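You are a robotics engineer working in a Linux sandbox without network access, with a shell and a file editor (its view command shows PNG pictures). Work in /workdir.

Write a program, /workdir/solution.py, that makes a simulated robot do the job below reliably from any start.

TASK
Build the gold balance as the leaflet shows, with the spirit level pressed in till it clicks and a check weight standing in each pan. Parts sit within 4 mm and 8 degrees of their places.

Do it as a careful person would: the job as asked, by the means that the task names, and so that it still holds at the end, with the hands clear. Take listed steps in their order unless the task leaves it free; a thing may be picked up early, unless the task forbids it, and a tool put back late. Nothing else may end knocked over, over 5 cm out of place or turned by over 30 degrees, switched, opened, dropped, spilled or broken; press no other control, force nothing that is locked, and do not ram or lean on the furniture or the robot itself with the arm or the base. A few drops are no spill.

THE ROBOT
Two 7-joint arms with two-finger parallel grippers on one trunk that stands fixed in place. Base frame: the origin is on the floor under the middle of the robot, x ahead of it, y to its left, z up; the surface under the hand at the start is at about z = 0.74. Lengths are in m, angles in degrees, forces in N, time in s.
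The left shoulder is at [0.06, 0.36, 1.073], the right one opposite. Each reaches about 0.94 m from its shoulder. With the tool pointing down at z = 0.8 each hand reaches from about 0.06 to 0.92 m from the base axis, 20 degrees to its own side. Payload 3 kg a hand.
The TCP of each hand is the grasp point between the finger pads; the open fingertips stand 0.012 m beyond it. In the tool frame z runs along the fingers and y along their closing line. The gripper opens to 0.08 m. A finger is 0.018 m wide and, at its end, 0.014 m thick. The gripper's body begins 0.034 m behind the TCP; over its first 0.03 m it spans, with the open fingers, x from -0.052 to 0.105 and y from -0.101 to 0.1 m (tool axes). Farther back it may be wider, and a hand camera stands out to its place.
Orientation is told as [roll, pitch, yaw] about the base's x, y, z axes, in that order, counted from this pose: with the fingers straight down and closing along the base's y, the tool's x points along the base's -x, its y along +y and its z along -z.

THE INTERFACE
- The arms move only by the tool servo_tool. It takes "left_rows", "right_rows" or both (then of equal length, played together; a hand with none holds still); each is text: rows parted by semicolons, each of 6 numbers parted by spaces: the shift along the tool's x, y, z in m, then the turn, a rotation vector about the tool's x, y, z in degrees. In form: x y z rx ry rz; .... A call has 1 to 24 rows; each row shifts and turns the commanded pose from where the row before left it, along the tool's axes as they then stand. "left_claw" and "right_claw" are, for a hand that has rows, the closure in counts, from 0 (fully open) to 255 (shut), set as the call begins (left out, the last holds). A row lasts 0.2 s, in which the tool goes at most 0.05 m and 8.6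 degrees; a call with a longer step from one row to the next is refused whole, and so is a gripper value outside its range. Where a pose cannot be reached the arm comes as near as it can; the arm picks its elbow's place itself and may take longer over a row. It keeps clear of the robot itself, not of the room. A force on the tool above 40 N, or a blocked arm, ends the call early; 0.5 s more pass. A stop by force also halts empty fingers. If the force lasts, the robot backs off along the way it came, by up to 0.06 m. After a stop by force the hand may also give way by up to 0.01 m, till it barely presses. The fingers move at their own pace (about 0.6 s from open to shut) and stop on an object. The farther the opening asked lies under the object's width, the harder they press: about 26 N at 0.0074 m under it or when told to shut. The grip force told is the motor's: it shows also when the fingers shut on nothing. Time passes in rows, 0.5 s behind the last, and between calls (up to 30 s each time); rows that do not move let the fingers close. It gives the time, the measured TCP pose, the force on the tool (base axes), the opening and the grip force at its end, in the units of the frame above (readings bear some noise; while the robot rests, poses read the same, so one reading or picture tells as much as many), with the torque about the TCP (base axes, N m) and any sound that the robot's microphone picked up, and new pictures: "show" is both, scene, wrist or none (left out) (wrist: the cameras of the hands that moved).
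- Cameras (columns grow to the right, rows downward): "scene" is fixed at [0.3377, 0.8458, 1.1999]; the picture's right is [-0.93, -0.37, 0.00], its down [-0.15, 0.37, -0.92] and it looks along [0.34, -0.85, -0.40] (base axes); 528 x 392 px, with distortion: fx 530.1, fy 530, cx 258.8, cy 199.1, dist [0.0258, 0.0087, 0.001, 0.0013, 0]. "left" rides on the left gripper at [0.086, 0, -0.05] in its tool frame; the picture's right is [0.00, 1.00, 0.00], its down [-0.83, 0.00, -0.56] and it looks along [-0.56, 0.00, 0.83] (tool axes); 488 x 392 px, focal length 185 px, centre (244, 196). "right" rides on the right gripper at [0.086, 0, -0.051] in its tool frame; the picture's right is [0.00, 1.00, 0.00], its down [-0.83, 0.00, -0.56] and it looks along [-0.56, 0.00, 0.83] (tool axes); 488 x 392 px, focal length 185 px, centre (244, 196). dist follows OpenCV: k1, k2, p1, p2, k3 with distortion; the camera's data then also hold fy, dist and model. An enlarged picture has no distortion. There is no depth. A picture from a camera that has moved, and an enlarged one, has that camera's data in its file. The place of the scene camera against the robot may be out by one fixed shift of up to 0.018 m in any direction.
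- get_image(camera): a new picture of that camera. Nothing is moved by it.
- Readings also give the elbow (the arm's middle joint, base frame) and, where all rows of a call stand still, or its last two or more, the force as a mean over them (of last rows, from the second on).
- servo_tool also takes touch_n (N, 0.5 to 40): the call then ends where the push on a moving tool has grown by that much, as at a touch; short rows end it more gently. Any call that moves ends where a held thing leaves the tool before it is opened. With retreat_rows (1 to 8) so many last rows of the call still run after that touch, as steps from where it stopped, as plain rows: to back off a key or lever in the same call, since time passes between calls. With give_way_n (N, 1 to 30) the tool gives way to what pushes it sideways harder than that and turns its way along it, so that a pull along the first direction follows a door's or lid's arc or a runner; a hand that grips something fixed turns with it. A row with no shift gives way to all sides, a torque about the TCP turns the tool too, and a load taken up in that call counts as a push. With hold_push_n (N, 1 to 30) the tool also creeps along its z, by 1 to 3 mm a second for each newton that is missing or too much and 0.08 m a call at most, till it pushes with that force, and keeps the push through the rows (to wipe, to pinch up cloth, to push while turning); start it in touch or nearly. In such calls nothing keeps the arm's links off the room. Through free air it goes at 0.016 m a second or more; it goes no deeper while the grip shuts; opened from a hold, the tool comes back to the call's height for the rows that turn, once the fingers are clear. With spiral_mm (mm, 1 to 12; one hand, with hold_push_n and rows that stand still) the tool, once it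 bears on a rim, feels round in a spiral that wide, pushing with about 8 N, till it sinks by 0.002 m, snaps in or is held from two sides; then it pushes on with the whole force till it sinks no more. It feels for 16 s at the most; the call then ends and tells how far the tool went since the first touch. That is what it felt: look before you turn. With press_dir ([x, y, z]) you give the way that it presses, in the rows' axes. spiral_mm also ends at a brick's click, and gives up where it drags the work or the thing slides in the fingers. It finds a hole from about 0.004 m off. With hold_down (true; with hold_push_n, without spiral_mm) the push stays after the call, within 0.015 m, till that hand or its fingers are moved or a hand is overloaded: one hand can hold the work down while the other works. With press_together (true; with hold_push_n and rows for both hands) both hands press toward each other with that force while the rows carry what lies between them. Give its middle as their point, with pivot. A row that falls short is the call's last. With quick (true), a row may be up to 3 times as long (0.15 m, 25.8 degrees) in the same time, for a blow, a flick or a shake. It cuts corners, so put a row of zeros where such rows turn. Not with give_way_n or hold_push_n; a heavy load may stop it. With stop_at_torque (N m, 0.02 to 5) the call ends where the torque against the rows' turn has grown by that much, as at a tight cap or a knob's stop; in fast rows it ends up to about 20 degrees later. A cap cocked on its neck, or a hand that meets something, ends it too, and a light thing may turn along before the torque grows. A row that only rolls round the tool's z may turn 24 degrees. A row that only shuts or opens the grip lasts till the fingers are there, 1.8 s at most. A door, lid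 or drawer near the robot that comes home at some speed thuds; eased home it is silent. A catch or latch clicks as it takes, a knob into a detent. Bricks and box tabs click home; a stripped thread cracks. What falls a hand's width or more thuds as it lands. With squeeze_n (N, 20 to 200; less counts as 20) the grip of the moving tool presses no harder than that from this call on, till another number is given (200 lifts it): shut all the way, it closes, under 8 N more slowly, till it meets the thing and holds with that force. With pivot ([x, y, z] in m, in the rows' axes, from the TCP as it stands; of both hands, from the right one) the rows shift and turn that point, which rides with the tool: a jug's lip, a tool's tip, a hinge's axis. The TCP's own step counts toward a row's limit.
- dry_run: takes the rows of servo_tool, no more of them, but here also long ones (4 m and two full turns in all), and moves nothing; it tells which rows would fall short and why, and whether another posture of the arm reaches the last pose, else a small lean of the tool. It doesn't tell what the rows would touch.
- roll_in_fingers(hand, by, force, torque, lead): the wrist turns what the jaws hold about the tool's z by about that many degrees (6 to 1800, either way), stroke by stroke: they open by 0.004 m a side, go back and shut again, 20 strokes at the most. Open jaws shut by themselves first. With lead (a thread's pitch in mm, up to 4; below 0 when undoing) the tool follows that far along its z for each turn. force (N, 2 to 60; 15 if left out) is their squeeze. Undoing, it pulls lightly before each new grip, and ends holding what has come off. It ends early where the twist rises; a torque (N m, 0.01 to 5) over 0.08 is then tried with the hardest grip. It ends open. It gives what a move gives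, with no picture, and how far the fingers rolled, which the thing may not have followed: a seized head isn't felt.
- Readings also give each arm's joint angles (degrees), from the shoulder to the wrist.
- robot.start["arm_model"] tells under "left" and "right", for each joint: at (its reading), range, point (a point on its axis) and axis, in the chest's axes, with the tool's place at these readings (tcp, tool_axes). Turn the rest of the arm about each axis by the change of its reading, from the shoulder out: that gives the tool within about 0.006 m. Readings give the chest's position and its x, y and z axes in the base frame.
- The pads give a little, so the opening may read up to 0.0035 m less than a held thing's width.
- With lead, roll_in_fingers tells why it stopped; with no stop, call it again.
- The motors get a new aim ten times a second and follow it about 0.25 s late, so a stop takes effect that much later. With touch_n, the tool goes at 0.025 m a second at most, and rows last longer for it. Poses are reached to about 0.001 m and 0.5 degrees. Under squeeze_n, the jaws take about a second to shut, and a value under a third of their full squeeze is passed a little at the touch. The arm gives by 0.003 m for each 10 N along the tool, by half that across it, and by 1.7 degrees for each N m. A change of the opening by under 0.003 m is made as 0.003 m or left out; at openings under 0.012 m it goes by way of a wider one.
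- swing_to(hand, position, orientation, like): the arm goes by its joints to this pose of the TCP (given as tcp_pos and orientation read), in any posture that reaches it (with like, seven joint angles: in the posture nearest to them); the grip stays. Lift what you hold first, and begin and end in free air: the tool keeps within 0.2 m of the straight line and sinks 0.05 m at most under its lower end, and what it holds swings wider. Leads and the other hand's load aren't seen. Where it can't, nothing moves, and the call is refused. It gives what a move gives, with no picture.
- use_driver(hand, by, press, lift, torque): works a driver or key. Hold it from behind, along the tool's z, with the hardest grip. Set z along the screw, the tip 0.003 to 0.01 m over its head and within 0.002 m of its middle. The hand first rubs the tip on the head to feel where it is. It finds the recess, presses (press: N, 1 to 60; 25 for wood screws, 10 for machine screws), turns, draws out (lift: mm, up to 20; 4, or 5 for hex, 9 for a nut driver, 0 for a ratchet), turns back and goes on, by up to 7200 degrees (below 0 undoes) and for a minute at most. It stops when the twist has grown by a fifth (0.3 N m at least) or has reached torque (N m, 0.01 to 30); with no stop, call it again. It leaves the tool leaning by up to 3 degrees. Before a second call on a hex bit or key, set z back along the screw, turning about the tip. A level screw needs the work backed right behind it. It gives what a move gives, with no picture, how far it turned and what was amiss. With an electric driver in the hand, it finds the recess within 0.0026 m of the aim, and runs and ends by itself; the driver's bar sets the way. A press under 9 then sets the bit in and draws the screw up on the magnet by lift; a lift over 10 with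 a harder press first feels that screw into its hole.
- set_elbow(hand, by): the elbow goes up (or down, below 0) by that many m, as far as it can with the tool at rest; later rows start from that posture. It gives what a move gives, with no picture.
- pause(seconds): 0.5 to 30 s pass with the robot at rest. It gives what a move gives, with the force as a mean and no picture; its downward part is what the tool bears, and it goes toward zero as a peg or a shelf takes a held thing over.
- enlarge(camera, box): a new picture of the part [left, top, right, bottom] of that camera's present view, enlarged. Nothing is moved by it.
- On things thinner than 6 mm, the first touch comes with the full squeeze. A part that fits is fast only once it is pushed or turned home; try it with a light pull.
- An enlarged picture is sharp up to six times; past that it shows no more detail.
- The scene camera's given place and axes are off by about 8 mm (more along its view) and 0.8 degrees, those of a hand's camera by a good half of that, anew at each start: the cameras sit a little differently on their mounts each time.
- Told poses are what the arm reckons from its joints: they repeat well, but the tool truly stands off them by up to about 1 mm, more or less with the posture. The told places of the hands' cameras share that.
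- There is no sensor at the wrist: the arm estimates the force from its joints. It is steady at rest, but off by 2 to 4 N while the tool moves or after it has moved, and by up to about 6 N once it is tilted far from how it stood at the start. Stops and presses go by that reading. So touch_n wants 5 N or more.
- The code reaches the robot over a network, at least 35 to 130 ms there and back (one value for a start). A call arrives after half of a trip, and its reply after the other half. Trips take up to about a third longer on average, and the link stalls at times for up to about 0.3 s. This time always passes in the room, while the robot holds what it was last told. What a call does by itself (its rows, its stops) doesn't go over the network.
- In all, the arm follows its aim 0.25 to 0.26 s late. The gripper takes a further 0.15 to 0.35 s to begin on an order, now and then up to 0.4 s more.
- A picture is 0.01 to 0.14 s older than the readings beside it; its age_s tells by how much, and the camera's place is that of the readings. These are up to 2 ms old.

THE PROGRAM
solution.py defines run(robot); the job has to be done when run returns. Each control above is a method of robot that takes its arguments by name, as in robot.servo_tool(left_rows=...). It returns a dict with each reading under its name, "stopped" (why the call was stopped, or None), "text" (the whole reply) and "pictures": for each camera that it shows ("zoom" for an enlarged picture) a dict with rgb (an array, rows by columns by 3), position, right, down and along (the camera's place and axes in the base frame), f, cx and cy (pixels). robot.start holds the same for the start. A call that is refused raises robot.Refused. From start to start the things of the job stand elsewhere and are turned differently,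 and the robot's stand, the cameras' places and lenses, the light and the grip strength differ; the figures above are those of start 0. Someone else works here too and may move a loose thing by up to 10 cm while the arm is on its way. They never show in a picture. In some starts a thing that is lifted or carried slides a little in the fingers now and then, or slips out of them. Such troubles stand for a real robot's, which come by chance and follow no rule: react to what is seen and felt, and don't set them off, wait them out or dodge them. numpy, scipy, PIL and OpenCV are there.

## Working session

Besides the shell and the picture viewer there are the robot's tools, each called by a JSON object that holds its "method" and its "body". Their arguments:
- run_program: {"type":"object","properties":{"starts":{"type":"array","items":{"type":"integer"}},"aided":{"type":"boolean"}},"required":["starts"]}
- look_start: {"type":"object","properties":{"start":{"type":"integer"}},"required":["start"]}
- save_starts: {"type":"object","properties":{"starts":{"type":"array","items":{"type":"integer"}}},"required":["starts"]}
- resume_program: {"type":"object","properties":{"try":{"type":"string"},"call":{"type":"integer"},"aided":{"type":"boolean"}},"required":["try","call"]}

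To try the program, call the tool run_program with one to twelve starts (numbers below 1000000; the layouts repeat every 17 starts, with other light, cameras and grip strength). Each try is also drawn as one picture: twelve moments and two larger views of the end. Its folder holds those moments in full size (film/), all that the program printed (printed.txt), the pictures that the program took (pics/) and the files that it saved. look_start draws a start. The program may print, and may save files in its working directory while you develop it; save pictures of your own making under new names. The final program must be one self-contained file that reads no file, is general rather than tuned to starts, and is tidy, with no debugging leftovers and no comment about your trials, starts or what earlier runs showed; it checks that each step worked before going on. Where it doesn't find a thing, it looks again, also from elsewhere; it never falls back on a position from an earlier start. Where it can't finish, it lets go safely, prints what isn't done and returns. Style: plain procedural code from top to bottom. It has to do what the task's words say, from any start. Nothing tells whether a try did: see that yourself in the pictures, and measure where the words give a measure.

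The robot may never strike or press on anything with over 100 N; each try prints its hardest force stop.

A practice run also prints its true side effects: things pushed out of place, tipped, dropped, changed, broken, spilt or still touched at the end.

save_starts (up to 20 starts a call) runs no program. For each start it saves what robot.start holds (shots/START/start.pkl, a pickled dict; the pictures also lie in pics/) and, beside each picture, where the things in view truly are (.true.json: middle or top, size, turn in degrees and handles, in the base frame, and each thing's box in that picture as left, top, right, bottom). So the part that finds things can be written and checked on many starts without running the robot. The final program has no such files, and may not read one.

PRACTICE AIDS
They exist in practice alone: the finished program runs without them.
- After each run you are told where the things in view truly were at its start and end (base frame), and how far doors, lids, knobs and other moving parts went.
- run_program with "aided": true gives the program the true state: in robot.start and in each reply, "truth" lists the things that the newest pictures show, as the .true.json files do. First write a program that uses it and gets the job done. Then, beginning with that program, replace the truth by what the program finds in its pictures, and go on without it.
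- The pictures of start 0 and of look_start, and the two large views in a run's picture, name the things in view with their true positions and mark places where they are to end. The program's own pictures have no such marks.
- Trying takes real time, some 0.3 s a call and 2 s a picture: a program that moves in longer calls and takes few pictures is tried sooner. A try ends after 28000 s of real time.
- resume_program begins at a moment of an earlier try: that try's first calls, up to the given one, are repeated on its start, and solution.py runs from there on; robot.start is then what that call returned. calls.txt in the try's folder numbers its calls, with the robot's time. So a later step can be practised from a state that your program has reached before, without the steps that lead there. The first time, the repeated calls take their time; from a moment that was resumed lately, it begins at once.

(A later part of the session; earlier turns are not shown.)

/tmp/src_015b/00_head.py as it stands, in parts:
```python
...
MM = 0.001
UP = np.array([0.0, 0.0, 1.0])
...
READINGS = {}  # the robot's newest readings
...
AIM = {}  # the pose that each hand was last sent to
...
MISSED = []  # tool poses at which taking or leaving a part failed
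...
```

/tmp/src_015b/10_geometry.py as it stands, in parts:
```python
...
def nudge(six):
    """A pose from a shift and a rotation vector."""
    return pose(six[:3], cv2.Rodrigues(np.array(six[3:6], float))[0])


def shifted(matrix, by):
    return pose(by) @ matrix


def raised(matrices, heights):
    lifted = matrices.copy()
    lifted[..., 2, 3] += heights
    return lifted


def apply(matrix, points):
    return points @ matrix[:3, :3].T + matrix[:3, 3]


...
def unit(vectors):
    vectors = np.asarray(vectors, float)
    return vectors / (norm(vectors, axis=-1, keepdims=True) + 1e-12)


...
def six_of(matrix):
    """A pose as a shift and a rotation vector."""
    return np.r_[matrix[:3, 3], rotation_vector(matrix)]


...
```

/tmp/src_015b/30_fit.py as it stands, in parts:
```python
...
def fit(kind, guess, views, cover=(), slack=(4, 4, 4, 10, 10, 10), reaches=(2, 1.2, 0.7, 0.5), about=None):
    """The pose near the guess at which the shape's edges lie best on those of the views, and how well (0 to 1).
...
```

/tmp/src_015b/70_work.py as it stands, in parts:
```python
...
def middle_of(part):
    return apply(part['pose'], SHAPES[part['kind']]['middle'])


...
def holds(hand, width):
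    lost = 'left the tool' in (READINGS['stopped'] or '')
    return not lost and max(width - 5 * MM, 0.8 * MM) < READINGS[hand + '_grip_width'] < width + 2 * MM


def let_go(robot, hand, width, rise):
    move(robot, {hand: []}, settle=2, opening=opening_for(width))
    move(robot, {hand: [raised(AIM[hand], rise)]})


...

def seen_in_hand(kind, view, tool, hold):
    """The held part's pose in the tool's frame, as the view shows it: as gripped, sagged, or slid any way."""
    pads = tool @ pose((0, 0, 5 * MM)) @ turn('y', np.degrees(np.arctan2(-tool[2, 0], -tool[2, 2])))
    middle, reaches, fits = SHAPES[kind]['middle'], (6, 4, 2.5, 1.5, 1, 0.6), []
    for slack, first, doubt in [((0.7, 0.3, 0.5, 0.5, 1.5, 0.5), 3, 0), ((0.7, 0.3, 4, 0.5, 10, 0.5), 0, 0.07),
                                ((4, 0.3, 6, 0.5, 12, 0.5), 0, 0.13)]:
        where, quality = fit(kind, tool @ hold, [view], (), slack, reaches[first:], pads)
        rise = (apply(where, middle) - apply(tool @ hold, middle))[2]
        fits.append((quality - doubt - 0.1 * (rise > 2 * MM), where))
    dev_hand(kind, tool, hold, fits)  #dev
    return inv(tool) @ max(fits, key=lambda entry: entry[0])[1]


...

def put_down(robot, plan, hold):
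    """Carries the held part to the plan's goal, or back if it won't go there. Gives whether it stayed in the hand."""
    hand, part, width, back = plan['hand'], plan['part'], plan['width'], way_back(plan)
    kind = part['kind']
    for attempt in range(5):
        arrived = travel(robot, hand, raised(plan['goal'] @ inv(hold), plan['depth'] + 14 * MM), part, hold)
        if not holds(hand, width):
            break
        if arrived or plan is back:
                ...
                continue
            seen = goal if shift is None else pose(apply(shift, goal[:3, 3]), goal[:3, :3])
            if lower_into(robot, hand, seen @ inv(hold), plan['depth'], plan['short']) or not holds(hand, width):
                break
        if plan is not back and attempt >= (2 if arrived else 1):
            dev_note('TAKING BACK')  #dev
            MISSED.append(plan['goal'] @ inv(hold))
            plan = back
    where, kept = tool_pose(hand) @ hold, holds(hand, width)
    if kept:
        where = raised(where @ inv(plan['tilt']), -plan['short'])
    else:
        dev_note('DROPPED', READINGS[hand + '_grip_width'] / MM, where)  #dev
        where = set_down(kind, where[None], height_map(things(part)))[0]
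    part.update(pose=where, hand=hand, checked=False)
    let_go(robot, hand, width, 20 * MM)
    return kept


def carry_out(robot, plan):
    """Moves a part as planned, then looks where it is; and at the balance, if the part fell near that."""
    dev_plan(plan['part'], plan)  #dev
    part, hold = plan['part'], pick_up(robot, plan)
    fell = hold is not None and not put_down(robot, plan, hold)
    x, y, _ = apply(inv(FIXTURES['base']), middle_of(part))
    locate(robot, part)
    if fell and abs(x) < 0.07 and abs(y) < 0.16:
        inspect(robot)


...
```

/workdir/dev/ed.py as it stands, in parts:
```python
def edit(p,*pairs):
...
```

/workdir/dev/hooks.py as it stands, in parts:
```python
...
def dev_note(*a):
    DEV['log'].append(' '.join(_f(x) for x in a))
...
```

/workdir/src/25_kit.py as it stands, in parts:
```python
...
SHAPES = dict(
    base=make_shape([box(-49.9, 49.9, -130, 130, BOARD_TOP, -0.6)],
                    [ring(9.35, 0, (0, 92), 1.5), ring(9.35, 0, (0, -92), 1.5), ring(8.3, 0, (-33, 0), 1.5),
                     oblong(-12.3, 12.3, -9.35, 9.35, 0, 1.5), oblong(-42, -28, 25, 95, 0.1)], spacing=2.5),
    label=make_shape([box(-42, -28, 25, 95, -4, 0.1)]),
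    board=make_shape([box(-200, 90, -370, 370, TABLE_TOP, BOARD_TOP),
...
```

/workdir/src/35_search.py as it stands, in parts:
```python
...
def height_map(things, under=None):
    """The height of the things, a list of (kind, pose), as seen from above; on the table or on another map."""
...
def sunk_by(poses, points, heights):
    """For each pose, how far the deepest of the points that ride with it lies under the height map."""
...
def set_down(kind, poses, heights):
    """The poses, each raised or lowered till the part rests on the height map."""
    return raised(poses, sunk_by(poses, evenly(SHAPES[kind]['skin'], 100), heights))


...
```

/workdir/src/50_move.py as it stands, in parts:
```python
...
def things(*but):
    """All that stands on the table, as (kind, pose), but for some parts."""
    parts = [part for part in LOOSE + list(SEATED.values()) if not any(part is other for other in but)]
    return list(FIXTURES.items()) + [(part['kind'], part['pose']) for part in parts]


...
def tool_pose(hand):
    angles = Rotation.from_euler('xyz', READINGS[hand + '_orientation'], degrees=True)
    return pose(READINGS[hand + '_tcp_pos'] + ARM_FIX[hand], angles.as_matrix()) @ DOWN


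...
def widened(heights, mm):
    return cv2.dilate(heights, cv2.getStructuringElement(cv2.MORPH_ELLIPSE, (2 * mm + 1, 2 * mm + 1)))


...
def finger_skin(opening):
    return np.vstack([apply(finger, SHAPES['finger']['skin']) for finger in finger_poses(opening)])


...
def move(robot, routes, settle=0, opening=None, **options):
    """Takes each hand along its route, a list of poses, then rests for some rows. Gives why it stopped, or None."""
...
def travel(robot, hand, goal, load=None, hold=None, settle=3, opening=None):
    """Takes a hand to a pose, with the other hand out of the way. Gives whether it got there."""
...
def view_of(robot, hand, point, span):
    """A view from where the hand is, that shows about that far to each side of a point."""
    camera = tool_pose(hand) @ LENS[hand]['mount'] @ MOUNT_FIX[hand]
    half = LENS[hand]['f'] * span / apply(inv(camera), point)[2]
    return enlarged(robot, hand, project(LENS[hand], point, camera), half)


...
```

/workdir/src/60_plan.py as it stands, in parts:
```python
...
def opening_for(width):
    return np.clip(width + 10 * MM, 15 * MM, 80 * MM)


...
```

```bash
cd /workdir; cat src/30_fit.py src/35_search.py
```

```text
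# ---------------------------------------------------------------- fitting a shape to pictures

def edge_offsets(view, pixels, normals, reach):
    """How far along its normal the likeliest edge lies from each pixel, and how clear it is (0 to 1)."""
    if 'smooth' not in view:
        view['smooth'] = cv2.GaussianBlur(np.sqrt(view['rgb'].astype(np.float32) + 8), (0, 0), 0.9)
        view['grain'] = float(np.median(norm(view['smooth'][:, 2:] - view['smooth'][:, :-2], axis=2)))
    steps = np.arange(-int(reach) - 3, int(reach) + 4)
    across = pixels[:, None] + steps[:, None] * normals[:, None]
    tangents = normals[:, None, ::-1] * [1, -1]
    colours = sum(sample(view['smooth'], across + k * tangents) for k in (-2, 0, 2)) / 3
    slope = norm(colours[:, 2:] - colours[:, :-2], axis=2)
    before, here, after = slope[:, :-2], slope[:, 1:-1], slope[:, 2:]
    offsets = steps[2:-2] + np.clip(peak_shift(before, here, after), -0.5, 0.5)
    strength = np.maximum(here - 1.2 * view['grain'], 0) * ((here >= before) & (here > after))
    clarity = strength / (strength + 0.35)
    rows, best = np.arange(len(pixels)), (clarity * np.exp(-(offsets / reach) ** 2)).argmax(1)
    return offsets[rows, best], clarity[rows, best]


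def edge_readings(shape, where, view, reach, cover):
    """For the shape's edges in one view: points, the way across each edge, its offset, clarity and weight."""
    camera = camera_of(view)
    eye = camera[:3, 3]
    points, tangents, bounding = outline(shape, apply(inv(where), eye))
    points, tangents = apply(where, points), tangents @ where[:3, :3].T
    pixels = project(view, points)
    keep = in_picture(view, pixels, 5)
    if keep.any():
        keep[keep] = ~hidden_by(list(cover) + view.get('own hand', []), points[keep], eye)
    if not keep.any():
        return np.zeros((0, 9))
    points, tangents, pixels = points[keep], tangents[keep], pixels[keep]
    across = unit(np.cross(tangents, points - eye))
    normals = unit(project(view, points + 0.1 * MM * tangents) - pixels)[:, ::-1] * [1, -1]
    scale = ((project(view, points + 0.1 * MM * across) - pixels) * normals).sum(1) / (0.1 * MM)
    offsets, clarity = edge_offsets(view, pixels, normals, max(1.5, reach * np.median(abs(scale))))
    return np.c_[points, across, offsets * scale / (scale ** 2 + 1), clarity, np.where(bounding[keep], 1.0, 0.25)]


def fit(kind, guess, views, cover=(), slack=(4, 4, 4, 10, 10, 10), reaches=(2, 1.2, 0.7, 0.5), about=None):
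    """The pose near the guess at which the shape's edges lie best on those of the views, and how well (0 to 1).

    slack tells how far it may be from the guess, in mm along and degrees about the axes of a frame at its middle,
    or of the frame given as about."""
    shape, slack = SHAPES[kind], np.r_[np.array(slack[:3]) * MM, np.radians(slack[3:])]
    about = pose(apply(guess, shape['middle'])) if about is None else about
    axes = about[:3, :3]
    change, where, quality = np.zeros(6), guess, 0.0
    for reach in np.repeat(reaches, 2) * MM:
        readings = np.vstack([edge_readings(shape, where, view, reach, cover) for view in views])
        if len(readings) < 12:
            return guess, 0.0
        across, (offsets, clarity, weights) = readings[:, 3:6], readings[:, 6:].T
        rates = np.c_[across @ axes, np.cross(readings[:, :3] - apply(about, change[:3]), across) @ axes]
        stiffness = np.diag(slack ** -2.0)
        if shape['round']:
            spin = np.r_[np.zeros(3), where[:3, 2] @ axes]
            stiffness = stiffness + 1e4 * np.outer(spin, spin)
        step = np.zeros(6)
        for _ in range(4):
            trust = weights * clarity / (1 + ((offsets - rates @ step) / (0.4 * reach)) ** 2) / (0.6 * MM) ** 2
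            step = np.linalg.solve(rates.T * trust @ rates + stiffness, rates.T * trust @ offsets - stiffness @ change)
        change += step
        where = about @ nudge(change) @ inv(about) @ guess
        quality = np.average(clarity * np.exp(-((offsets - rates @ step) / reach) ** 2), weights=weights)
    return where, quality


# ---------------------------------------------------------------- searching pictures for things

def cells_of(points):
    """Indices of points in a height map, whose cells are 1 mm wide."""
    cells = np.rint((points[..., :2] - MAP_CORNER) / MM).astype(int)
    return np.clip(cells[..., 0], 0, MAP_SIZE[0] - 1), np.clip(cells[..., 1], 0, MAP_SIZE[1] - 1)


def table_height():
    return FIXTURES['base'][2, 3] + TABLE_TOP * MM if FIXTURES else TABLE_ABOUT


def height_map(things, under=None):
    """The height of the things, a list of (kind, pose), as seen from above; on the table or on another map."""
    heights = np.full(MAP_SIZE, table_height() if under is None else under, np.float32)
    for kind, where in things:
        for planes, corners in zip(SHAPES[kind]['planes'], SHAPES[kind]['corners']):
            rows, cols = cells_of(apply(where, corners))
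            patch = np.s_[rows.min():rows.max() + 1, cols.min():cols.max() + 1]
            x, y = np.mgrid[patch] * MM + MAP_CORNER[:, None, None]
            enters, leaves = ray_spans(planes[None], apply(inv(where), np.dstack([x, y, 0 * x])), where[2, :3])
            heights[patch] = np.maximum(heights[patch], np.where(enters < leaves, leaves, 0)[..., 0])
    return heights


def ground_map(also=()):
    """The heights on which loose parts may rest, also on some other things; they don't rest on the leaflet's slope."""
    leaflet = height_map([('leaflet', FIXTURES['leaflet'])]) > table_height() + 8 * MM
    return height_map([*FIXTURES.items(), *also]) + np.float32(0.3) * leaflet


def sunk_by(poses, points, heights):
    """For each pose, how far the deepest of the points that ride with it lies under the height map."""
    depths = []
    for some in np.array_split(poses.astype(np.float32), len(poses) // 500 + 1):
        cloud = apply_each(some, points.astype(np.float32))
        depths.append((heights[cells_of(cloud)] - cloud[..., 2]).max(1))
    return np.concatenate(depths)


def set_down(kind, poses, heights):
    """The poses, each raised or lowered till the part rests on the height map."""
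    return raised(poses, sunk_by(poses, evenly(SHAPES[kind]['skin'], 100), heights))


def colour_maps(rgb):
    """How much each pixel looks like each material, from 0 to 1."""
    red, green, blue = cv2.split(cv2.GaussianBlur(rgb.astype(np.float32), (0, 0), 1.0) + 6)
    top = np.maximum(np.maximum(red, green), blue)
    yellow = (np.minimum(red, green) - blue) / top
    mat = ramp((green - (red + blue) / 2) / top, 0.07, 0.13) * ramp(green / red, 0.9, 1.0) * ramp(yellow, 0.45, 0.35)
    grey = ramp((red - blue) / top, 0.4, 0.25) * (1 - 0.7 * mat)
    around = cv2.medianBlur(np.minimum(top, 255).astype(np.uint8), 61) + np.float32(1)
    glare = ramp(np.minimum(red, green), 225, 250) * ramp(yellow, 0.11, 0.2)
    brass = np.maximum(ramp(yellow, 0.3, 0.46), glare)
    return dict(mat=mat, grey=grey, brass=brass, red=ramp((red - green) / top, 0.35, 0.5),
                lime=ramp(yellow, 0.25, 0.4) * ramp(green / red, 0.95, 1.05), dark=ramp(top / around, 0.65, 0.4),
                black=grey * ramp(top / around, 0.95, 0.7))


def edge_field(rgb):
    """Thin, sharp edges as vectors whose angle is twice that of the edge's normal and whose length is up to 1."""
    shades = np.sqrt(rgb.astype(np.float32) + 8)
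    fine, coarse = (np.gradient(cv2.GaussianBlur(shades, (0, 0), blur), axis=(0, 1)) for blur in (0.8, 3))
    squares = ((fine[1] + 1j * fine[0]) ** 2).sum(2)
    slope, angle = np.sqrt(abs(squares)), np.angle(squares)
    pixels = np.dstack(np.mgrid[:rgb.shape[0], :rgb.shape[1]][::-1])
    across = np.dstack([np.cos(angle / 2), np.sin(angle / 2)])
    ridge = (slope >= sample(slope, pixels + across)) & (slope > sample(slope, pixels - across))
    strength = np.maximum(slope - norm(np.dstack(coarse), axis=2) - 1.5 * np.median(slope), 0) * ridge
    return np.dstack([np.cos(angle), np.sin(angle)]) * (strength / (strength + 0.12))[..., None]


def silhouette(view, kind, where):
    """The pixels that a thing covers, and a few round them."""
    mask = np.zeros(view['rgb'].shape[:2], np.uint8)
    for corners in SHAPES[kind]['corners']:
        pixels = np.clip(project(view, apply(where, corners)), -9999, 9999)
        cv2.fillConvexPoly(mask, cv2.convexHull(pixels.round().astype(np.int32)), 1)
    return cv2.dilate(mask, np.ones((5, 5))) > 0


def search_maps(view):
    """The view with maps of its materials and of its edges, without the edges of the board and the base."""
    field = edge_field(view['rgb']).astype(np.float32)
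    for kind in ('base', 'board'):
        points, tangents, _ = outline(SHAPES[kind], apply(inv(FIXTURES[kind]), camera_of(view)[:3, 3]))
        ends = project(view, apply(FIXTURES[kind], points[:, None] + 2 * MM * tangents[:, None] * [[-1], [1]]))
        cv2.polylines(field, list(ends[in_picture(view, ends[:, 0], -9)].round().astype(np.int32)), False, (0, 0), 2)
    maps = colour_maps(view['rgb']) | {blur: cv2.GaussianBlur(field, (0, 0), blur) * 2.3 * blur for blur in BLURS}
    busy = cv2.GaussianBlur(norm(field, axis=2), (0, 0), 2)
    bent = cv2.GaussianBlur(norm(field, axis=2), (0, 0), 6) - norm(cv2.GaussianBlur(field, (0, 0), 6), axis=2)
    maps['steel'] = maps['grey'] * ramp(busy, 0.02, 0.09) * ramp(bent, 0.003, 0.02)
    maps['steel'][silhouette(view, 'base', FIXTURES['base'])] *= 0.6
    maps['brass'][silhouette(view, 'label', FIXTURES['base'])] *= 0.3
    return view | maps


def explain_away(views, kind, where):
    """Wipes a thing that was found off the views' maps."""
    for view in views:
        mask = silhouette(view, kind, where)
        for name in ('brass', 'steel', 'black', 'red') + (() if kind == 'leaflet' else BLURS):
            view[name][mask] *= 0.5 if kind == 'leaflet' else 0


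def evenly(points, count):
    return points[np.linspace(0, len(points) - 1, count).astype(int)]


@functools.lru_cache(None)
def stencil(kind, polar, azimuth):
    """As seen from a direction: points of a shape's outline, the next points along it, and points in and beside it."""
    shape = SHAPES[kind]
    eye = shape['middle'] + (turn('z', azimuth) @ turn('y', polar + 1))[:3, 2] * 0.33
    points, tangents, bounding = outline(shape, eye)
    picks = evenly(np.repeat(np.arange(len(points)), np.where(bounding, 4, 1)), 36)
    points, tangents = points[picks], tangents[picks]
    across = unit(np.cross(tangents, points - eye)) * 3.5 * MM
    beside = np.r_[points + across, points - across]
    enters, leaves = ray_spans(shape['planes'], beside, unit(eye - beside))
    outside = evenly(beside[(enters > leaves).all(1)], 14)
    return np.r_[points, points + MM * tangents, shape['inside'], outside].astype(np.float32)


def in_sight(points, eye, heights):
    """How far points can be seen from the eye, past what the height map holds (0.15 to 1)."""
    rays = points + np.multiply.outer([12, 24, 36, 50], MM * unit(eye - points))
    return 1 - 0.85 * ramp((heights[cells_of(rays)] - rays[..., 2]).max(0), -2 * MM, 2 * MM)


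def likeness(kind, poses, views, heights, blur):
    """For each pose, how well the views show the shape's outline and material there (0 to about 0.6)."""
    shape, total, shown = SHAPES[kind], np.zeros(len(poses)), np.zeros(len(poses))
    middles = poses[:, :3, :3] @ shape['middle'] + poses[:, :3, 3]
    for view in views:
        camera = camera_of(view)
        near = np.flatnonzero(in_picture(view, project(view, middles), -max(shape['size']) * view['f']))
        for some in np.array_split(near, len(near) // 4000 + 1) if len(near) else []:
            axes = poses[some, :3, :3]
            sight = unit(np.einsum('nji,nj->ni', axes, camera[:3, 3] - middles[some]))
            azimuth = np.arctan2(sight[:, 1], sight[:, 0])
            if shape['round']:
                axes, azimuth = axes @ Rotation.from_rotvec(np.outer(azimuth, UP)).as_matrix(), 0 * azimuth
            steps = np.rint(np.degrees([np.arccos(sight[:, 2]), azimuth % (2 * np.pi)]) / [[10], [20]]).astype(int)
            keys, index = np.unique(steps[0] * 100 + steps[1], return_inverse=True)
            points = np.array([stencil(kind, key // 100 * 10, key % 100 * 20) for key in keys])[index]
            local = points @ (axes.transpose(0, 2, 1) @ camera[:3, :3]).astype(np.float32)
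            local += ((poses[some, :3, 3] - camera[:3, 3]) @ camera[:3, :3])[:, None]
            pixels = local[..., :2] / local[..., 2:] * np.float32(view['f']) + view['centre'].astype(np.float32)
            on, along, inside, outside = np.split(pixels, [36, 72, 84], 1)
            (u, v), field, seen = np.moveaxis(along - on, 2, 0), sample(view[blur], on), in_picture(view, on)
            edges = (field[..., 0] * (v * v - u * u) - field[..., 1] * 2 * u * v) / (u * u + v * v + 1e-6)
            material = view[MATERIAL[kind]]
            colour = (0.2 + 0.8 * sample(material, inside).mean(1)) * (1 - 0.6 * sample(material, outside).mean(1))
            seen = seen * in_sight(middles[some], camera[:3, 3], heights)[:, None]
            total[some] += (np.clip(edges, -0.1, 0.8) * seen).mean(1) * colour
            shown[some] += seen.mean(1)
    return total / (shown + 0.6)


def best_apart(kind, poses, scores, count, gap):
    """The best poses, of which no two are within the gap of each other all over, and few at any one spot."""
    shape = SHAPES[kind]
    probes = shape['middle'] + np.r_[np.diag(shape['size']), -np.diag(shape['size'])] / 2
    order = np.argsort(-scores)[:12000]
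    places = (poses[order, :3, :3] @ probes.T + poses[order, :3, 3:])[..., [2, 5] if shape['round'] else slice(6)]
    chosen, crowd = [], np.zeros(len(order))
    while len(order) and len(chosen) < count:
        chosen.append(order[0])
        crowd += norm((places - places[0]).mean(2), axis=1) < 15 * MM
        others = (norm(places - places[0], axis=1).max(1) > gap) & (crowd < count / 4)
        order, places, crowd = order[others], places[others], crowd[others]
    return poses[chosen], scores[chosen]


def improve(kind, poses, views, heights, shift, angles, blur):
    """For each pose, the best of a cloud of poses about it, each resting on the height map."""
    middle = SHAPES[kind]['middle']
    changes = np.r_[np.zeros((1, 5)), np.random.default_rng(len(poses)).normal(size=(79, 5))]
    cloud = np.repeat(poses[:, None], len(changes), 1)
    cloud[..., :3, :3] = Rotation.from_rotvec(changes[:, 2:] * angles, degrees=True).as_matrix() @ cloud[..., :3, :3]
    cloud[..., :3, 3] += (poses[:, None, :3, :3] - cloud[..., :3, :3]) @ middle
    cloud[..., :2, 3] += changes[:, :2] * shift
    cloud = set_down(kind, cloud.reshape(-1, 4, 4), heights)
    scores = likeness(kind, cloud, views, heights, blur)
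    best = scores.reshape(len(poses), -1).argmax(1) + np.arange(len(poses)) * len(changes)
    return cloud[best], scores[best]


def poses_at(kind, spots, rest, yaws, anchor='middle'):
    """Poses that rest in one way, at each yaw, with the shape's middle (or its bulk) over each spot."""
    turns = np.array([turn('z', yaw) @ rest @ pose(-SHAPES[kind][anchor]) for yaw in yaws])
    poses = np.repeat(turns[None], len(spots), 0)
    poses[..., :2, 3] += spots[:, None, :2]
    return poses.reshape(-1, 4, 4)


def likely_poses(kind, rest, yaws, views, heights, area):
    """Poses of a part that rests in one way, at those spots in an area (x0, x1, y0, y1) that show its material."""
    shape = SHAPES[kind]
    bulk = apply(rest, shape['bulk'])[2] - apply(rest, shape['skin'])[:, 2].min()
    spots = np.mgrid[area[0]:area[1]:3.5 * MM, area[2]:area[3]:3.5 * MM].transpose(1, 2, 0)
    points = np.dstack([spots, heights[cells_of(spots)] + bulk])
    total, shown = 0, 0.5
    for view in views:
        pixels = project(view, points)
        seen = in_picture(view, pixels) * in_sight(points, camera_of(view)[:3, 3], heights)
        total = total + sample(cv2.GaussianBlur(view[MATERIAL[kind]], (0, 0), 4), pixels) * seen
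        shown = shown + seen
    sign = np.where(heights[cells_of(spots)] < heights.min() + 0.2, total / shown, 0)
    sign = sign / (0.1 + ndimage.maximum_filter(sign, 7)) * (sign > 0.12)
    yaws = yaws[:1] if shape['round'] and abs(rest[2, 2]) > 0.999 else yaws
    count = min(70000 // (len(yaws) * len(RESTS[kind])), 4000, (sign > 0).sum())
    return poses_at(kind, spots.reshape(-1, 2)[np.argsort(-sign.ravel())[:count]], rest, yaws, 'bulk')


def holder_places(kind):
    """Where a kind of part can stand in the board's holders, as (pose, depth)."""
    places, depth = HOLDERS.get(kind, ((), 0))
    return [(FIXTURES['board'] @ pose(np.array(place) * MM) @ turn('z', yaw), depth * MM)
            for place in places for yaw in ((0,) if SHAPES[kind]['round'] else (0, 180))]


def open_seats(kind):
    """The empty seats for a kind of part that are there so far, as (pose, depth)."""
    return [(seat_pose(name), depth * MM) for name, (wanted, parent, _, depth) in SEATS.items()
            if wanted == kind and name not in SEATED and parent in ('base', *SEATED)]


def search(kind, views, heights, area):
    """The likeliest poses of a kind of part in an area, with their likeness, best first."""
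    step = min(22.5, np.degrees(14 * MM / max(SHAPES[kind]['size'])))
    yaws = np.arange(0, 180 if kind in ('beam', 'collar') else 360, step)
    poses = np.concatenate([likely_poses(kind, rest, yaws, views, heights, area) for rest in RESTS[kind]])
    if len(poses):
        poses = set_down(kind, poses, heights)
        poses, scores = best_apart(kind, poses, likeness(kind, poses, views, heights, BLURS[0]), 60, 8 * MM)
        for count, shift, blur in [(40, 2, BLURS[0]), (24, 1.3, BLURS[1]), (16, 0.8, BLURS[1]), (10, 0.5, BLURS[1])]:
            angles = shift * step * np.array([0.35, 0.35, 0.2])
            poses, scores = best_apart(kind, *improve(kind, poses, views, heights, shift * MM, angles, blur), count, 5 * MM)
    held = np.array([place for place, _ in holder_places(kind) + open_seats(kind)]).reshape(-1, 4, 4)
    held = held[((held[:, :2, 3] > area[::2]) & (held[:, :2, 3] < area[1::2])).all(1)]
    favour = np.r_[np.ones(len(poses)), np.full(len(held), 3 if kind == 'plate' else 1.5)]
    scores = likeness(kind, np.r_[poses, held], views, heights, BLURS[1]) * favour
    return best_apart(kind, np.r_[poses, held], scores, 12, 5 * MM)


def find_board(views):
    """The pose of the job board, from the outline of its green mat."""
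    height = TABLE_ABOUT + (BOARD_TOP - TABLE_TOP) * MM
    x, y = np.mgrid[0.2:1.1:2 * MM, -0.7:0.7:2 * MM]
    points, green, shown = np.dstack([x, y, 0 * x + height]), 0, 1e-3
    for view in views:
        pixels = project(view, points)
        green = green + sample(colour_maps(view['rgb'])['mat'], pixels) * in_picture(view, pixels)
        shown = shown + in_picture(view, pixels)
    mat = ndimage.binary_opening(green / shown > 0.5, iterations=2)
    labels, count = ndimage.label(ndimage.binary_dilation(mat, iterations=12))
    if not count:
        return None
    mat &= labels == np.bincount(labels.ravel())[1:].argmax() + 1
    centre, sides, angle = cv2.minAreaRect(points[mat][:, :2].astype(np.float32))
    if abs(np.sort(sides) - SHAPES['board']['size'][:2]).max() > 0.04:
        return None
    middle = SHAPES['board']['middle']
    return pose((*centre, height)) @ turn('z', (angle + 45) % 90 - 45) @ pose((-middle[0], -middle[1], -BOARD_TOP * MM))


def find_leaflet(views):
    """The pose of the leaflet behind the board, and its likeness."""
    base, table = FIXTURES['base'], height_map([])
    spots = apply(base, np.mgrid[0.15:0.4:6 * MM, -0.3:0.3:6 * MM, 0:1].reshape(3, -1).T)
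    poses = poses_at('leaflet', spots, RESTS['leaflet'][0], np.arange(-27, 28, 3))
    poses[:, 2, 3] = table_height()
    poses, scores = best_apart('leaflet', poses, likeness('leaflet', poses, views, table, 2.5), 20, 10 * MM)
    for shift, blur in [(4, 2.5), (2, 2.5), (1, 1.2)]:
        poses, scores = improve('leaflet', poses, views, table, shift * MM, [0, 0, shift / 3], blur)
    return poses[scores.argmax()], scores.max()


def find_parts(kinds, views, heights, area, ruled_out=()):
    """Finds a part for each of the kinds, look-alikes together; gives (kind, pose, likeness) for those that show."""
    found = []
    for group in LOOK_ALIKES:
        wanted = [kind for kind in kinds if kind in group]
        sites = []
        for kind in dict.fromkeys(wanted):
            for where, score in zip(*search(kind, views, heights, area)):
                middle = apply(where, SHAPES[kind]['middle'])
                if any(norm((middle - spot)[:2]) < 15 * MM for spot in ruled_out):
                    continue
                apart = max(17 * MM, 0.45 * max(SHAPES[kind]['size'][:2]))
                site = next((site for site in sites if norm((site['middle'] - middle)[:2]) < apart), None)
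                if site is None:
                    sites.append(site := dict(middle=middle))
                site.setdefault(kind, (kind, where, score))
        table = [[site.get(kind, (kind, None, 0)) for site in sites] for kind in wanted]
        scores = np.array([[entry[2] for entry in row] for row in table]).reshape(len(wanted), len(sites))
        for row, col in zip(*linear_sum_assignment(scores, maximize=True)):
            if scores[row, col] > 0.06:
                found.append(table[row][col])
                explain_away(views, *table[row][col][:2])
    return found


def sign_of(kind, where, maps):
    """How far the spots that tell a part's ends apart show as they should (-1 to 1; 0 where none can be seen)."""
    total, weight = 0.0, 0.05
    for (colour, places, facing), view in itertools.product(SIGNS.get(kind, ()), maps):
        points = apply(where, np.array(places) * MM)
        square = ramp(unit(camera_of(view)[:3, 3] - points.mean(0)) @ where[:3, :3] @ facing, 0.2 + 0.25 * (colour == 'dark'), 0.7)
        total += square * (2 * sample(view[colour], project(view, points)[None]).mean() - 1)
        weight += square
    return total / weight


def end_for_end(kind, where):
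    middle = SHAPES[kind]['middle']
    return where @ pose(middle) @ turn('z' if kind == 'plate' else 'y', 180) @ pose(-middle)


def squared_up(kind, where, share=0.5):
    """The pose turned till the part's axis is exactly upright, level or upside down, about that share of its height."""
    pivot, axis = share * SHAPES[kind]['size'] * UP, where[:3, 2]
    direction = UP * np.sign(axis[2]) if abs(axis[2]) > 0.7 else unit(axis * [1, 1, 0])
    return turned_onto(where @ pose(pivot), 2, direction) @ pose(-pivot)


def unrest(kind, where, heights):
    """How surely (0 to 1) a part couldn't stay tilted like that, with nothing near to lean on."""
    rows, cols = cells_of(apply(where, SHAPES[kind]['skin']))
    if np.ptp(heights[max(rows.min() - 3, 0):rows.max() + 4, max(cols.min() - 3, 0):cols.max() + 4]) > 1.5 * MM:
        return 0
    tilts = np.array([degrees_between(one[:3, 2], UP) for one in (where, UPRIGHT, DOWN, *RESTS[kind])])
    return ramp(abs(tilts[1:] - tilts[0]).min(), 8, 16)


def best_fit(guesses, views, maps, cover):
    """Fits each guess, a (kind, pose), to close views, and then poses near the best. Gives kind, pose and merit."""
    results, heights = [], height_map(cover)

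    def fitted(kind, guess, reaches):
        where, quality = fit(kind, guess, views, cover, reaches=reaches)
        results.append((kind, where, quality + 0.15 * sign_of(kind, where, maps) - 0.1 * unrest(kind, where, heights)))
        return where, quality

    def try_out(kind, guess):
        where, quality = fitted(kind, guess, (2.5, 1.3, 0.7, 0.5))
        if quality > 0.3:
            others = [squared_up(kind, where, share) for share in (0, 1) if unrest(kind, where, heights)]
            for other in others + [end_for_end(kind, where)] * (kind in ('level', 'post', 'plate', 'weight')):
                fitted(kind, other, (1.3, 0.7, 0.5))

    for kind, guess in guesses:
        try_out(kind, guess)
    for axis, lean in itertools.product('yx', (4, -4)):
        kind, where, merit = max(results, key=lambda result: result[2])
        if merit < 0.85:
            try_out(guesses[0][0], guesses[0][1] @ turn(axis, lean))
            try_out(kind, where @ turn(axis, lean))
            try_out(kind, where @ pose((0, 0, lean * 0.75 * MM)) @ turn(axis, lean / 2))
    return max(results, key=lambda result: result[2])


def close_maps(views, point):
    """Search maps of close views, at the scale of the survey's."""
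    scales = [view['f'] * MM / norm(camera_of(view)[:3, 3] - point) for view in views]
    return [search_maps(shrunk(view, max(1.0, scale / 1.6))) for view, scale in zip(views, scales)]


def identify(kinds, guesses, views, cover):
    """Which of the kinds the close views show near the first guess, a (kind, pose); with its pose and merit."""
    middle = apply(guesses[0][1], SHAPES[guesses[0][0]]['middle'])
    maps, parts = close_maps(views, middle), [thing for thing in cover if thing[0] not in FIXTURES]
    for kind, where in parts:
        explain_away(maps, kind, where)
    heights = ground_map(parts if middle[2] > FIXTURES['base'][2, 3] + 60 * MM else ())
    guesses = guesses + [(guesses[0][0], squared_up(*guesses[0]))]
    for kind in kinds:
        poses, scores = search(kind, maps, heights, (middle[:2, None] + [-22 * MM, 22 * MM]).ravel())
        guesses += [(kind, where) for where in poses[:2]] + [(kind, squared_up(kind, where)) for where in poses[:1]]
    return best_fit(guesses, views, maps, cover)
```

```bash
cd /workdir; cat dev/state.py dev/t24.py dev/near.py; cat dev/drops.py; grep -c . /tmp/cov0.txt; grep -h "DROPPED" runs/01[2-5]*/log.txt | wc -l; ls runs | tail -20
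```

```text
exec(open('/workdir/dev/load.py').read())
class Fake:
    Refused=ValueError
    def dry_run(self,**k): return dict(text='ok')
R=Fake()
def state(run,n):
    """LOOSE and SEATED as they were at view n"""
    D=load_dev(run); SEATED.clear(); LOOSE.clear()
    for k,p in D['views'][n]['things']:
        if k in ('base','board','leaflet'): continue
        part=dict(kind=k,pose=p); name=next((m for m in SEATS if SEATS[m][0]==k and m not in SEATED and sits(part,m)),None)
        if name: SEATED[name]=part
        else: LOOSE.append(part)
    for h in HANDS: AIM[h]=pose((0.43, 0.03+0.4*SIDE[h], table_height() + 0.36)) @ DOWN; READINGS[h+'_joint angles']=[0]*7; READINGS[h+'_grip_width']=0.08
    DEV['log'].clear(); return D
def show(part,plans,n=6):
    for p in plans[:n]: dev_plan(part,dict(part=part,onto=1)|p if p else None)
    print('\n'.join(DEV['log'])); DEV['log'].clear()
"""top views of simulated drops"""
_a=sys_argv=None
import sys; _a=sys.argv[1:]; sys.argv=sys.argv[:1]
exec(open('/workdir/dev/t23.py').read())
ims=[]
for i in map(int,_a):
    o=O[i]; part=setup(o); H=height_map(things(part)); P=height_map([(part['kind'],part['pose'])],under=0); t=table_height()
    g=np.clip(60+(H-t)*1400,0,255); im=np.dstack([g,g,g]); m=P>0; vis=m&(P>H-0.001)
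    im[m]=im[m]*0.6+np.array([0,0,100]); im[vis]=np.c_[np.clip(100+(P[vis]-t)*3000,0,255),(P[vis]-t)*1500,0*P[vis]]
    r,c=cells_of(middle_of(part)); im=im[r-80:r+80,c-80:c+80][::-1,::-1].astype(np.uint8); im=cv2.resize(im,(240,240),interpolation=cv2.INTER_NEAREST)
    cv2.putText(im,'%d %s t%.0f x%.2f'%(i,o['kind'],degrees_between(o['pose'][:3,2],UP),middle_of(part)[0]),(2,14),0,0.45,(0,255,0),1); ims.append(im)
while len(ims)%7: ims.append(ims[0]*0)
cv2.imwrite('/tmp/v.png',np.vstack([np.hstack(ims[i:i+7]) for i in range(0,len(ims),7)])[...,::-1])
import sys,re,glob,numpy as np
for f in sorted(sum((glob.glob(f'/workdir/runs/{a}*/log.txt') for a in sys.argv[1:]),[])):
    print('==',f.split('/')[-2]); step=''
    for l in open(f).read().split('\n'):
        w=l.split(); show=False
        if not w: continue
        if l.startswith('STEP'): step=' '.join(w[1:-1]); continue
        errs=[np.array(list(map(float,m.split()))) for m in re.findall(r'err\[([^\]]*)\]',l)]
        if l.startswith('located'): show=float(w[4])<0.56 or w[2]!=w[3] or (errs and np.linalg.norm(errs[0])>2.2)
        elif l.startswith('pregrasp'): show=float(w[2])<0.5
        elif l.startswith('parent'): show=float(w[2])<0.45
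        elif l.startswith('inhand'):
            v=np.array(list(map(float,re.findall(r'\[([^\]]*)\]',l)[1].split()))); show=np.linalg.norm(v[:3])>2 or abs(v[3])>4 or (errs and np.linalg.norm(errs[-1][:2])>2.2)
        elif l.startswith('lowered'):
            v=np.array(list(map(float,re.findall(r'\[([^\]]*)\]',l)[0].split()))); show=abs(v[2])>2.2 or np.linalg.norm(v[:2])>2
        elif l.startswith('grasped'): show=abs(float(w[1])-float(w[2]))>2
        elif l.startswith('plan'): show='STOP' in l or float(w[4])>6.5
        elif l.startswith('off seat'):
            v=np.array(list(map(float,re.findall(r'\[([^\]]*)\]',l)[0].split()))); show=abs(v[2])>1.8 or np.linalg.norm(v[:2])>2 or float(w[-1])>5
        elif l.startswith('  call'): show='touch' not in l.split('|')[1] or "'touch_n': 8" in l
        elif l.startswith('inspected'): show=float(l.split('[')[0].split()[-1])<0.5
        elif w[0] in('posture','ELBOW','calib') or l.startswith('found@38'): show=False
        else: show=True
        if show: print(step[:9].ljust(9),l[:int(190)])
"""my own rough physics: where do dropped parts come to rest? -> dev/drops.pkl"""
exec(open('/workdir/dev/state.py').read())
import mujoco,re
from scipy.spatial.transform import Slerp
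def geoms(kind,extra=''):
    return ''.join('<geom type="mesh" mesh="%s%d" %s/>'%(kind,i,extra) for i in range(len(SHAPES[kind]['corners'])))
ASSETS=''.join('<mesh name="%s%d" vertex="%s"/>'%(k,i,' '.join('%.5f'%x for x in c.ravel())) for k in SHAPES for i,c in enumerate(SHAPES[k]['corners']) if k not in('hand','finger','label'))
def pq(T): return 'pos="%f %f %f" quat="%f %f %f %f"'%(*T[:3,3],*Rotation.from_matrix(T[:3,:3]).as_quat(scalar_first=True))
def simulate(part,T,v,w):
    b=FIXTURES['base'][:3,3]
    xml='<mujoco><option timestep="0.001" cone="elliptic"/><default><geom condim="6" friction="0.6 0.002 0.00006" solref="0.006 1" density="8000"/></default><asset>%s</asset><worldbody>'%ASSETS
    xml+='<geom type="box" size="0.4 0.56 0.05" pos="%f %f %f"/>'%(b[0]+0.12,b[1],table_height()-0.05)
    for k,p in things(part): xml+='<body %s>%s</body>'%(pq(p),geoms(k))
    xml+='<body %s><freejoint/>%s</body></worldbody></mujoco>'%(pq(T),geoms(part['kind']))
    m=mujoco.MjModel.from_xml_string(xml); d=mujoco.MjData(m); d.qvel[:3]=v; d.qvel[3:]=w
    for i in range(60):
        mujoco.mj_step(m,d,100)
        if d.qpos[2]<0.6 or (i>4 and abs(d.qvel[:3]).max()<1e-3 and abs(d.qvel[3:]).max()<0.05): break
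    return pose(d.qpos[:3],Rotation.from_quat(d.qpos[3:],scalar_first=True).as_matrix())
rng=np.random.default_rng(0); out=[]
runs=['013_start0','013_start1','013_start16','013_start2','013_start7','014_start11','014_start4','014_start5','014_start9','015_start20','015_start25','015_start27','015_start31','015_start21','012_start14','011_start15','011_start6']
for run in runs:
    L=open(f'/workdir/runs/{run}/log.txt').read()
    for m in re.finditer(r'plan (\w+) \w+ final.*\npregrasp@(\d+)',L):
        kind,n=m[1],int(m[2])
        try: D=state(run,n)
        except Exception as e: print(run,e); break
        tool=D['views'][n]['tool']; parts=[p for p in LOOSE if p['kind']==kind]
        if not parts: continue
        part=min(parts,key=lambda p:norm((middle_of(p)-tool[:3,3])[:2])); name=seat_of(kind); seat=seat_pose(name)
        seat=max(seat@spins_of(kind),key=lambda s:np.trace(s[:3,:3].T@part['pose'][:3,:3]))
        for rep in range(2):
            t=np.clip(rng.uniform(-0.25,1.0),0,1); top=max(skyline(part)[cells_of(np.linspace(part['pose'][:3,3],seat[:3,3],30))].max()+0.016,0)
            Rm=Slerp([0,1],Rotation.from_matrix([part['pose'][:3,:3],seat[:3,:3]]))(t).as_matrix()
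            T=pose(part['pose'][:3,3]*(1-t)+seat[:3,3]*t,Rm); T[2,3]=top-(SHAPES[kind]['skin']@Rm.T)[:,2].min()-(rng.uniform(0,0.06) if t==0 else 0)
            v=unit((seat-part['pose'])[:3,3]*[1,1,0])*0.17*(t>0)+rng.normal(size=3)*0.02
            E=simulate(part,T,v,rng.normal(size=3)*1.0)
            out.append(dict(run=run,n=n,kind=kind,name=name,index=[i for i,p in enumerate(LOOSE) if p is part][0],pose=E,dist=norm((E-T)[:2,3])))
    print(run,len(out),flush=True)
pickle.dump(out,open('/workdir/dev/drops.pkl','wb'))
for k in dict.fromkeys(o['kind'] for o in out):
    O=[o for o in out if o['kind']==k]
    print(k,len(O),'off table',sum(o['pose'][2,3]<0.7 for o in O),'dist',np.percentile([o['dist'] for o in O],[50,90]),'tilts',sorted(collections.Counter(int(round(degrees_between(o['pose'][:3,2],UP)/10)*10) for o in O).items()))
408
17
011_start7
012_start14
013_start0
013_start1
013_start14
013_start16
013_start2
013_start7
014_start10
014_start11
014_start4
014_start5
014_start8
014_start9
015_start20
015_start21
015_start25
015_start27
015_start29
015_start31
```

```bash
cd /workdir; grep -h -B12 "DROPPED" runs/01[1-5]*/log.txt | grep "^plan" | awk '{print $2}' | sort | uniq -c; python - <<'EOF'
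exec(open('/workdir/dev/ed.py').read())
edit('src/70_work.py',
(("def let_go(robot, hand, width, rise):","def seen_in_hand("),
'''def let_go(robot, hand, width, out):
    move(robot, {hand: []}, settle=2, opening=opening_for(width))
    move(robot, {hand: [shifted(AIM[hand], out)]})


def close_on(robot, hand, part, tool, width, out):
    """Takes the open fingers in to the tool pose and shuts them; beside a flat part they feel for the ground first."""
    move(robot, {hand: [tool]}, settle=2, touch_n=8)
    if (tool_pose(hand) - tool)[:3, 3] @ unit(out) > 2.5 * MM:
        return
    top = apply(part['pose'], SHAPES[part['kind']]['skin'])[:, 2].max()
    if top - apply(tool, finger_skin(width))[:, 2].min() < 3 * MM:
        move(robot, {hand: [raised(tool, -6 * MM)]}, touch_n=6)
        move(robot, {hand: [raised(tool_pose(hand), 0.3 * MM)]}, settle=2)
    move(robot, {hand: []}, settle=2, opening=0)


def pick_up(robot, plan):
    """Takes the part in the planned grip. Gives its pose in the tool's frame, or None if it wasn't got."""
    hand, part, width, tool = plan['hand'], plan['part'], plan['width'], plan['pick']
    kind, planned = part['kind'], part['pose']
    rise = sunk_by(tool[None], finger_skin(width), widened(height_map([(kind, planned)]), 10))[0] + 20 * MM
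    out = plan.get('out', rise * UP)
    if not travel(robot, hand, shifted(tool, out), opening=opening_for(width)):
        MISSED.append(tool)
        return None
    view = view_of(robot, hand, middle_of(part), max(40 * MM, 0.5 * max(SHAPES[kind]['size']) + 15 * MM))
    where, quality = fit(kind, planned, [view], things(part), (0.7, 0.7, 0.2, 0.5, 0.5, 0.5), reaches=(1.5, 1, 0.6))
    dev_note('pregrasp@%d' % view['n'], kind, quality, (where - planned)[:3, 3] / MM)  #dev
    if quality < (0.3 if part.get('checked') else 0.45):
        part['checked'] = True
        return None
    part['pose'], tool = where, where @ inv(planned) @ tool
    close_on(robot, hand, part, tool, width, out)
    miss = six_of(inv(tool_pose(hand)) @ tool)
    dev_note('grasped', READINGS[hand + '_grip_width'] / MM, width / MM, miss[:3] / MM)  #dev
    if 'out' in plan:
        plan['width'] = min(width, READINGS[hand + '_grip_width'] + 1 * MM)
    if holds(hand, plan['width']):
        return nudge(miss * [1, 0, 1, 0, 1, 0]) @ inv(plan['grip'])
    MISSED.append(tool)
    let_go(robot, hand, width, out)
    return None


'''),
('''    where, kept = tool_pose(hand) @ hold, holds(hand, width)
    if kept:
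        where = raised(where @ inv(plan['tilt']), -plan['short'])
    else:
        dev_note('DROPPED', READINGS[hand + '_grip_width'] / MM, where)  #dev
        where = set_down(kind, where[None], height_map(things(part)))[0]
    part.update(pose=where, hand=hand, checked=False)
    let_go(robot, hand, width, 20 * MM)
    return kept
''','''    return leave(robot, plan, hold)


def draw_out(robot, plan, hold):
    """Draws a caught part out the way the hand came and leaves it at the plan's goal. Gives whether it got there."""
    hand, tool, lifted = plan['hand'], plan['goal'] @ inv(hold), raised(AIM[plan['hand']], 3 * MM)
    if move(robot, {hand: [lifted, shifted(lifted, plan['out'])]}, touch_n=10):
        MISSED.append(plan['pick'])
        plan['part']['pose'] = tool_pose(hand) @ hold
        let_go(robot, hand, plan['width'], (lifted - AIM[hand])[:3, 3] + plan['out'])
        return False
    if travel(robot, hand, raised(tool, 20 * MM), plan['part'], hold):
        move(robot, {hand: [tool]}, settle=1, touch_n=6)
    return leave(robot, plan, hold)
'''),
('''def put_down(robot, plan, hold):''','''def leave(robot, plan, hold):
    """Lets go, and notes where the part should be now. Gives whether it was still in the hand."""
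    hand, part = plan['hand'], plan['part']
    where, kept = tool_pose(hand) @ hold, holds(hand, plan['width'])
    if kept:
        where = raised(where @ inv(plan['tilt']), -plan['short'])
    else:
        dev_note('DROPPED', READINGS[hand + '_grip_width'] / MM, where)  #dev
        where = set_down(part['kind'], where[None], height_map(things(part)))[0]
    part.update(pose=where, hand=hand, checked=False)
    let_go(robot, hand, plan['width'], 20 * MM * UP)
    return kept


def put_down(robot, plan, hold):'''),
("fell = hold is not None and not put_down(robot, plan, hold)","fell = hold is not None and not (draw_out if 'out' in plan else put_down)(robot, plan, hold)"),
)
EOF
cat dev/ed.py; sed -n '/^def let_go/,/^def seen_in_hand/p' src/70_work.py | tail -12; python dev/t24.py 145 133 124 310 55 385 131
```

```text
      2 carrier
      4 collar
      2 pan
      1 pillar
      1 plate
      2 pointer
      3 post
      8 weight
def edit(p,*pairs):
    p='/workdir/'+p; s=open(p).read()
    for a,b in pairs:
        if isinstance(a,tuple):
            i=s.index(a[0]); j=s.index(a[1],i+1) if a[1] else len(s); s=s[:i]+b+s[j:]
        else:
            assert a in s,(p,a); s=s.replace(a,b)
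    open(p,'w').write(s)
    miss = six_of(inv(tool_pose(hand)) @ tool)
    dev_note('grasped', READINGS[hand + '_grip_width'] / MM, width / MM, miss[:3] / MM)  #dev
    if 'out' in plan:
        plan['width'] = min(width, READINGS[hand + '_grip_width'] + 1 * MM)
    if holds(hand, plan['width']):
        return nudge(miss * [1, 0, 1, 0, 1, 0]) @ inv(plan['grip'])
    MISSED.append(tool)
    let_go(robot, hand, width, out)
    return None


def seen_in_hand(kind, view, tool, hold):
```

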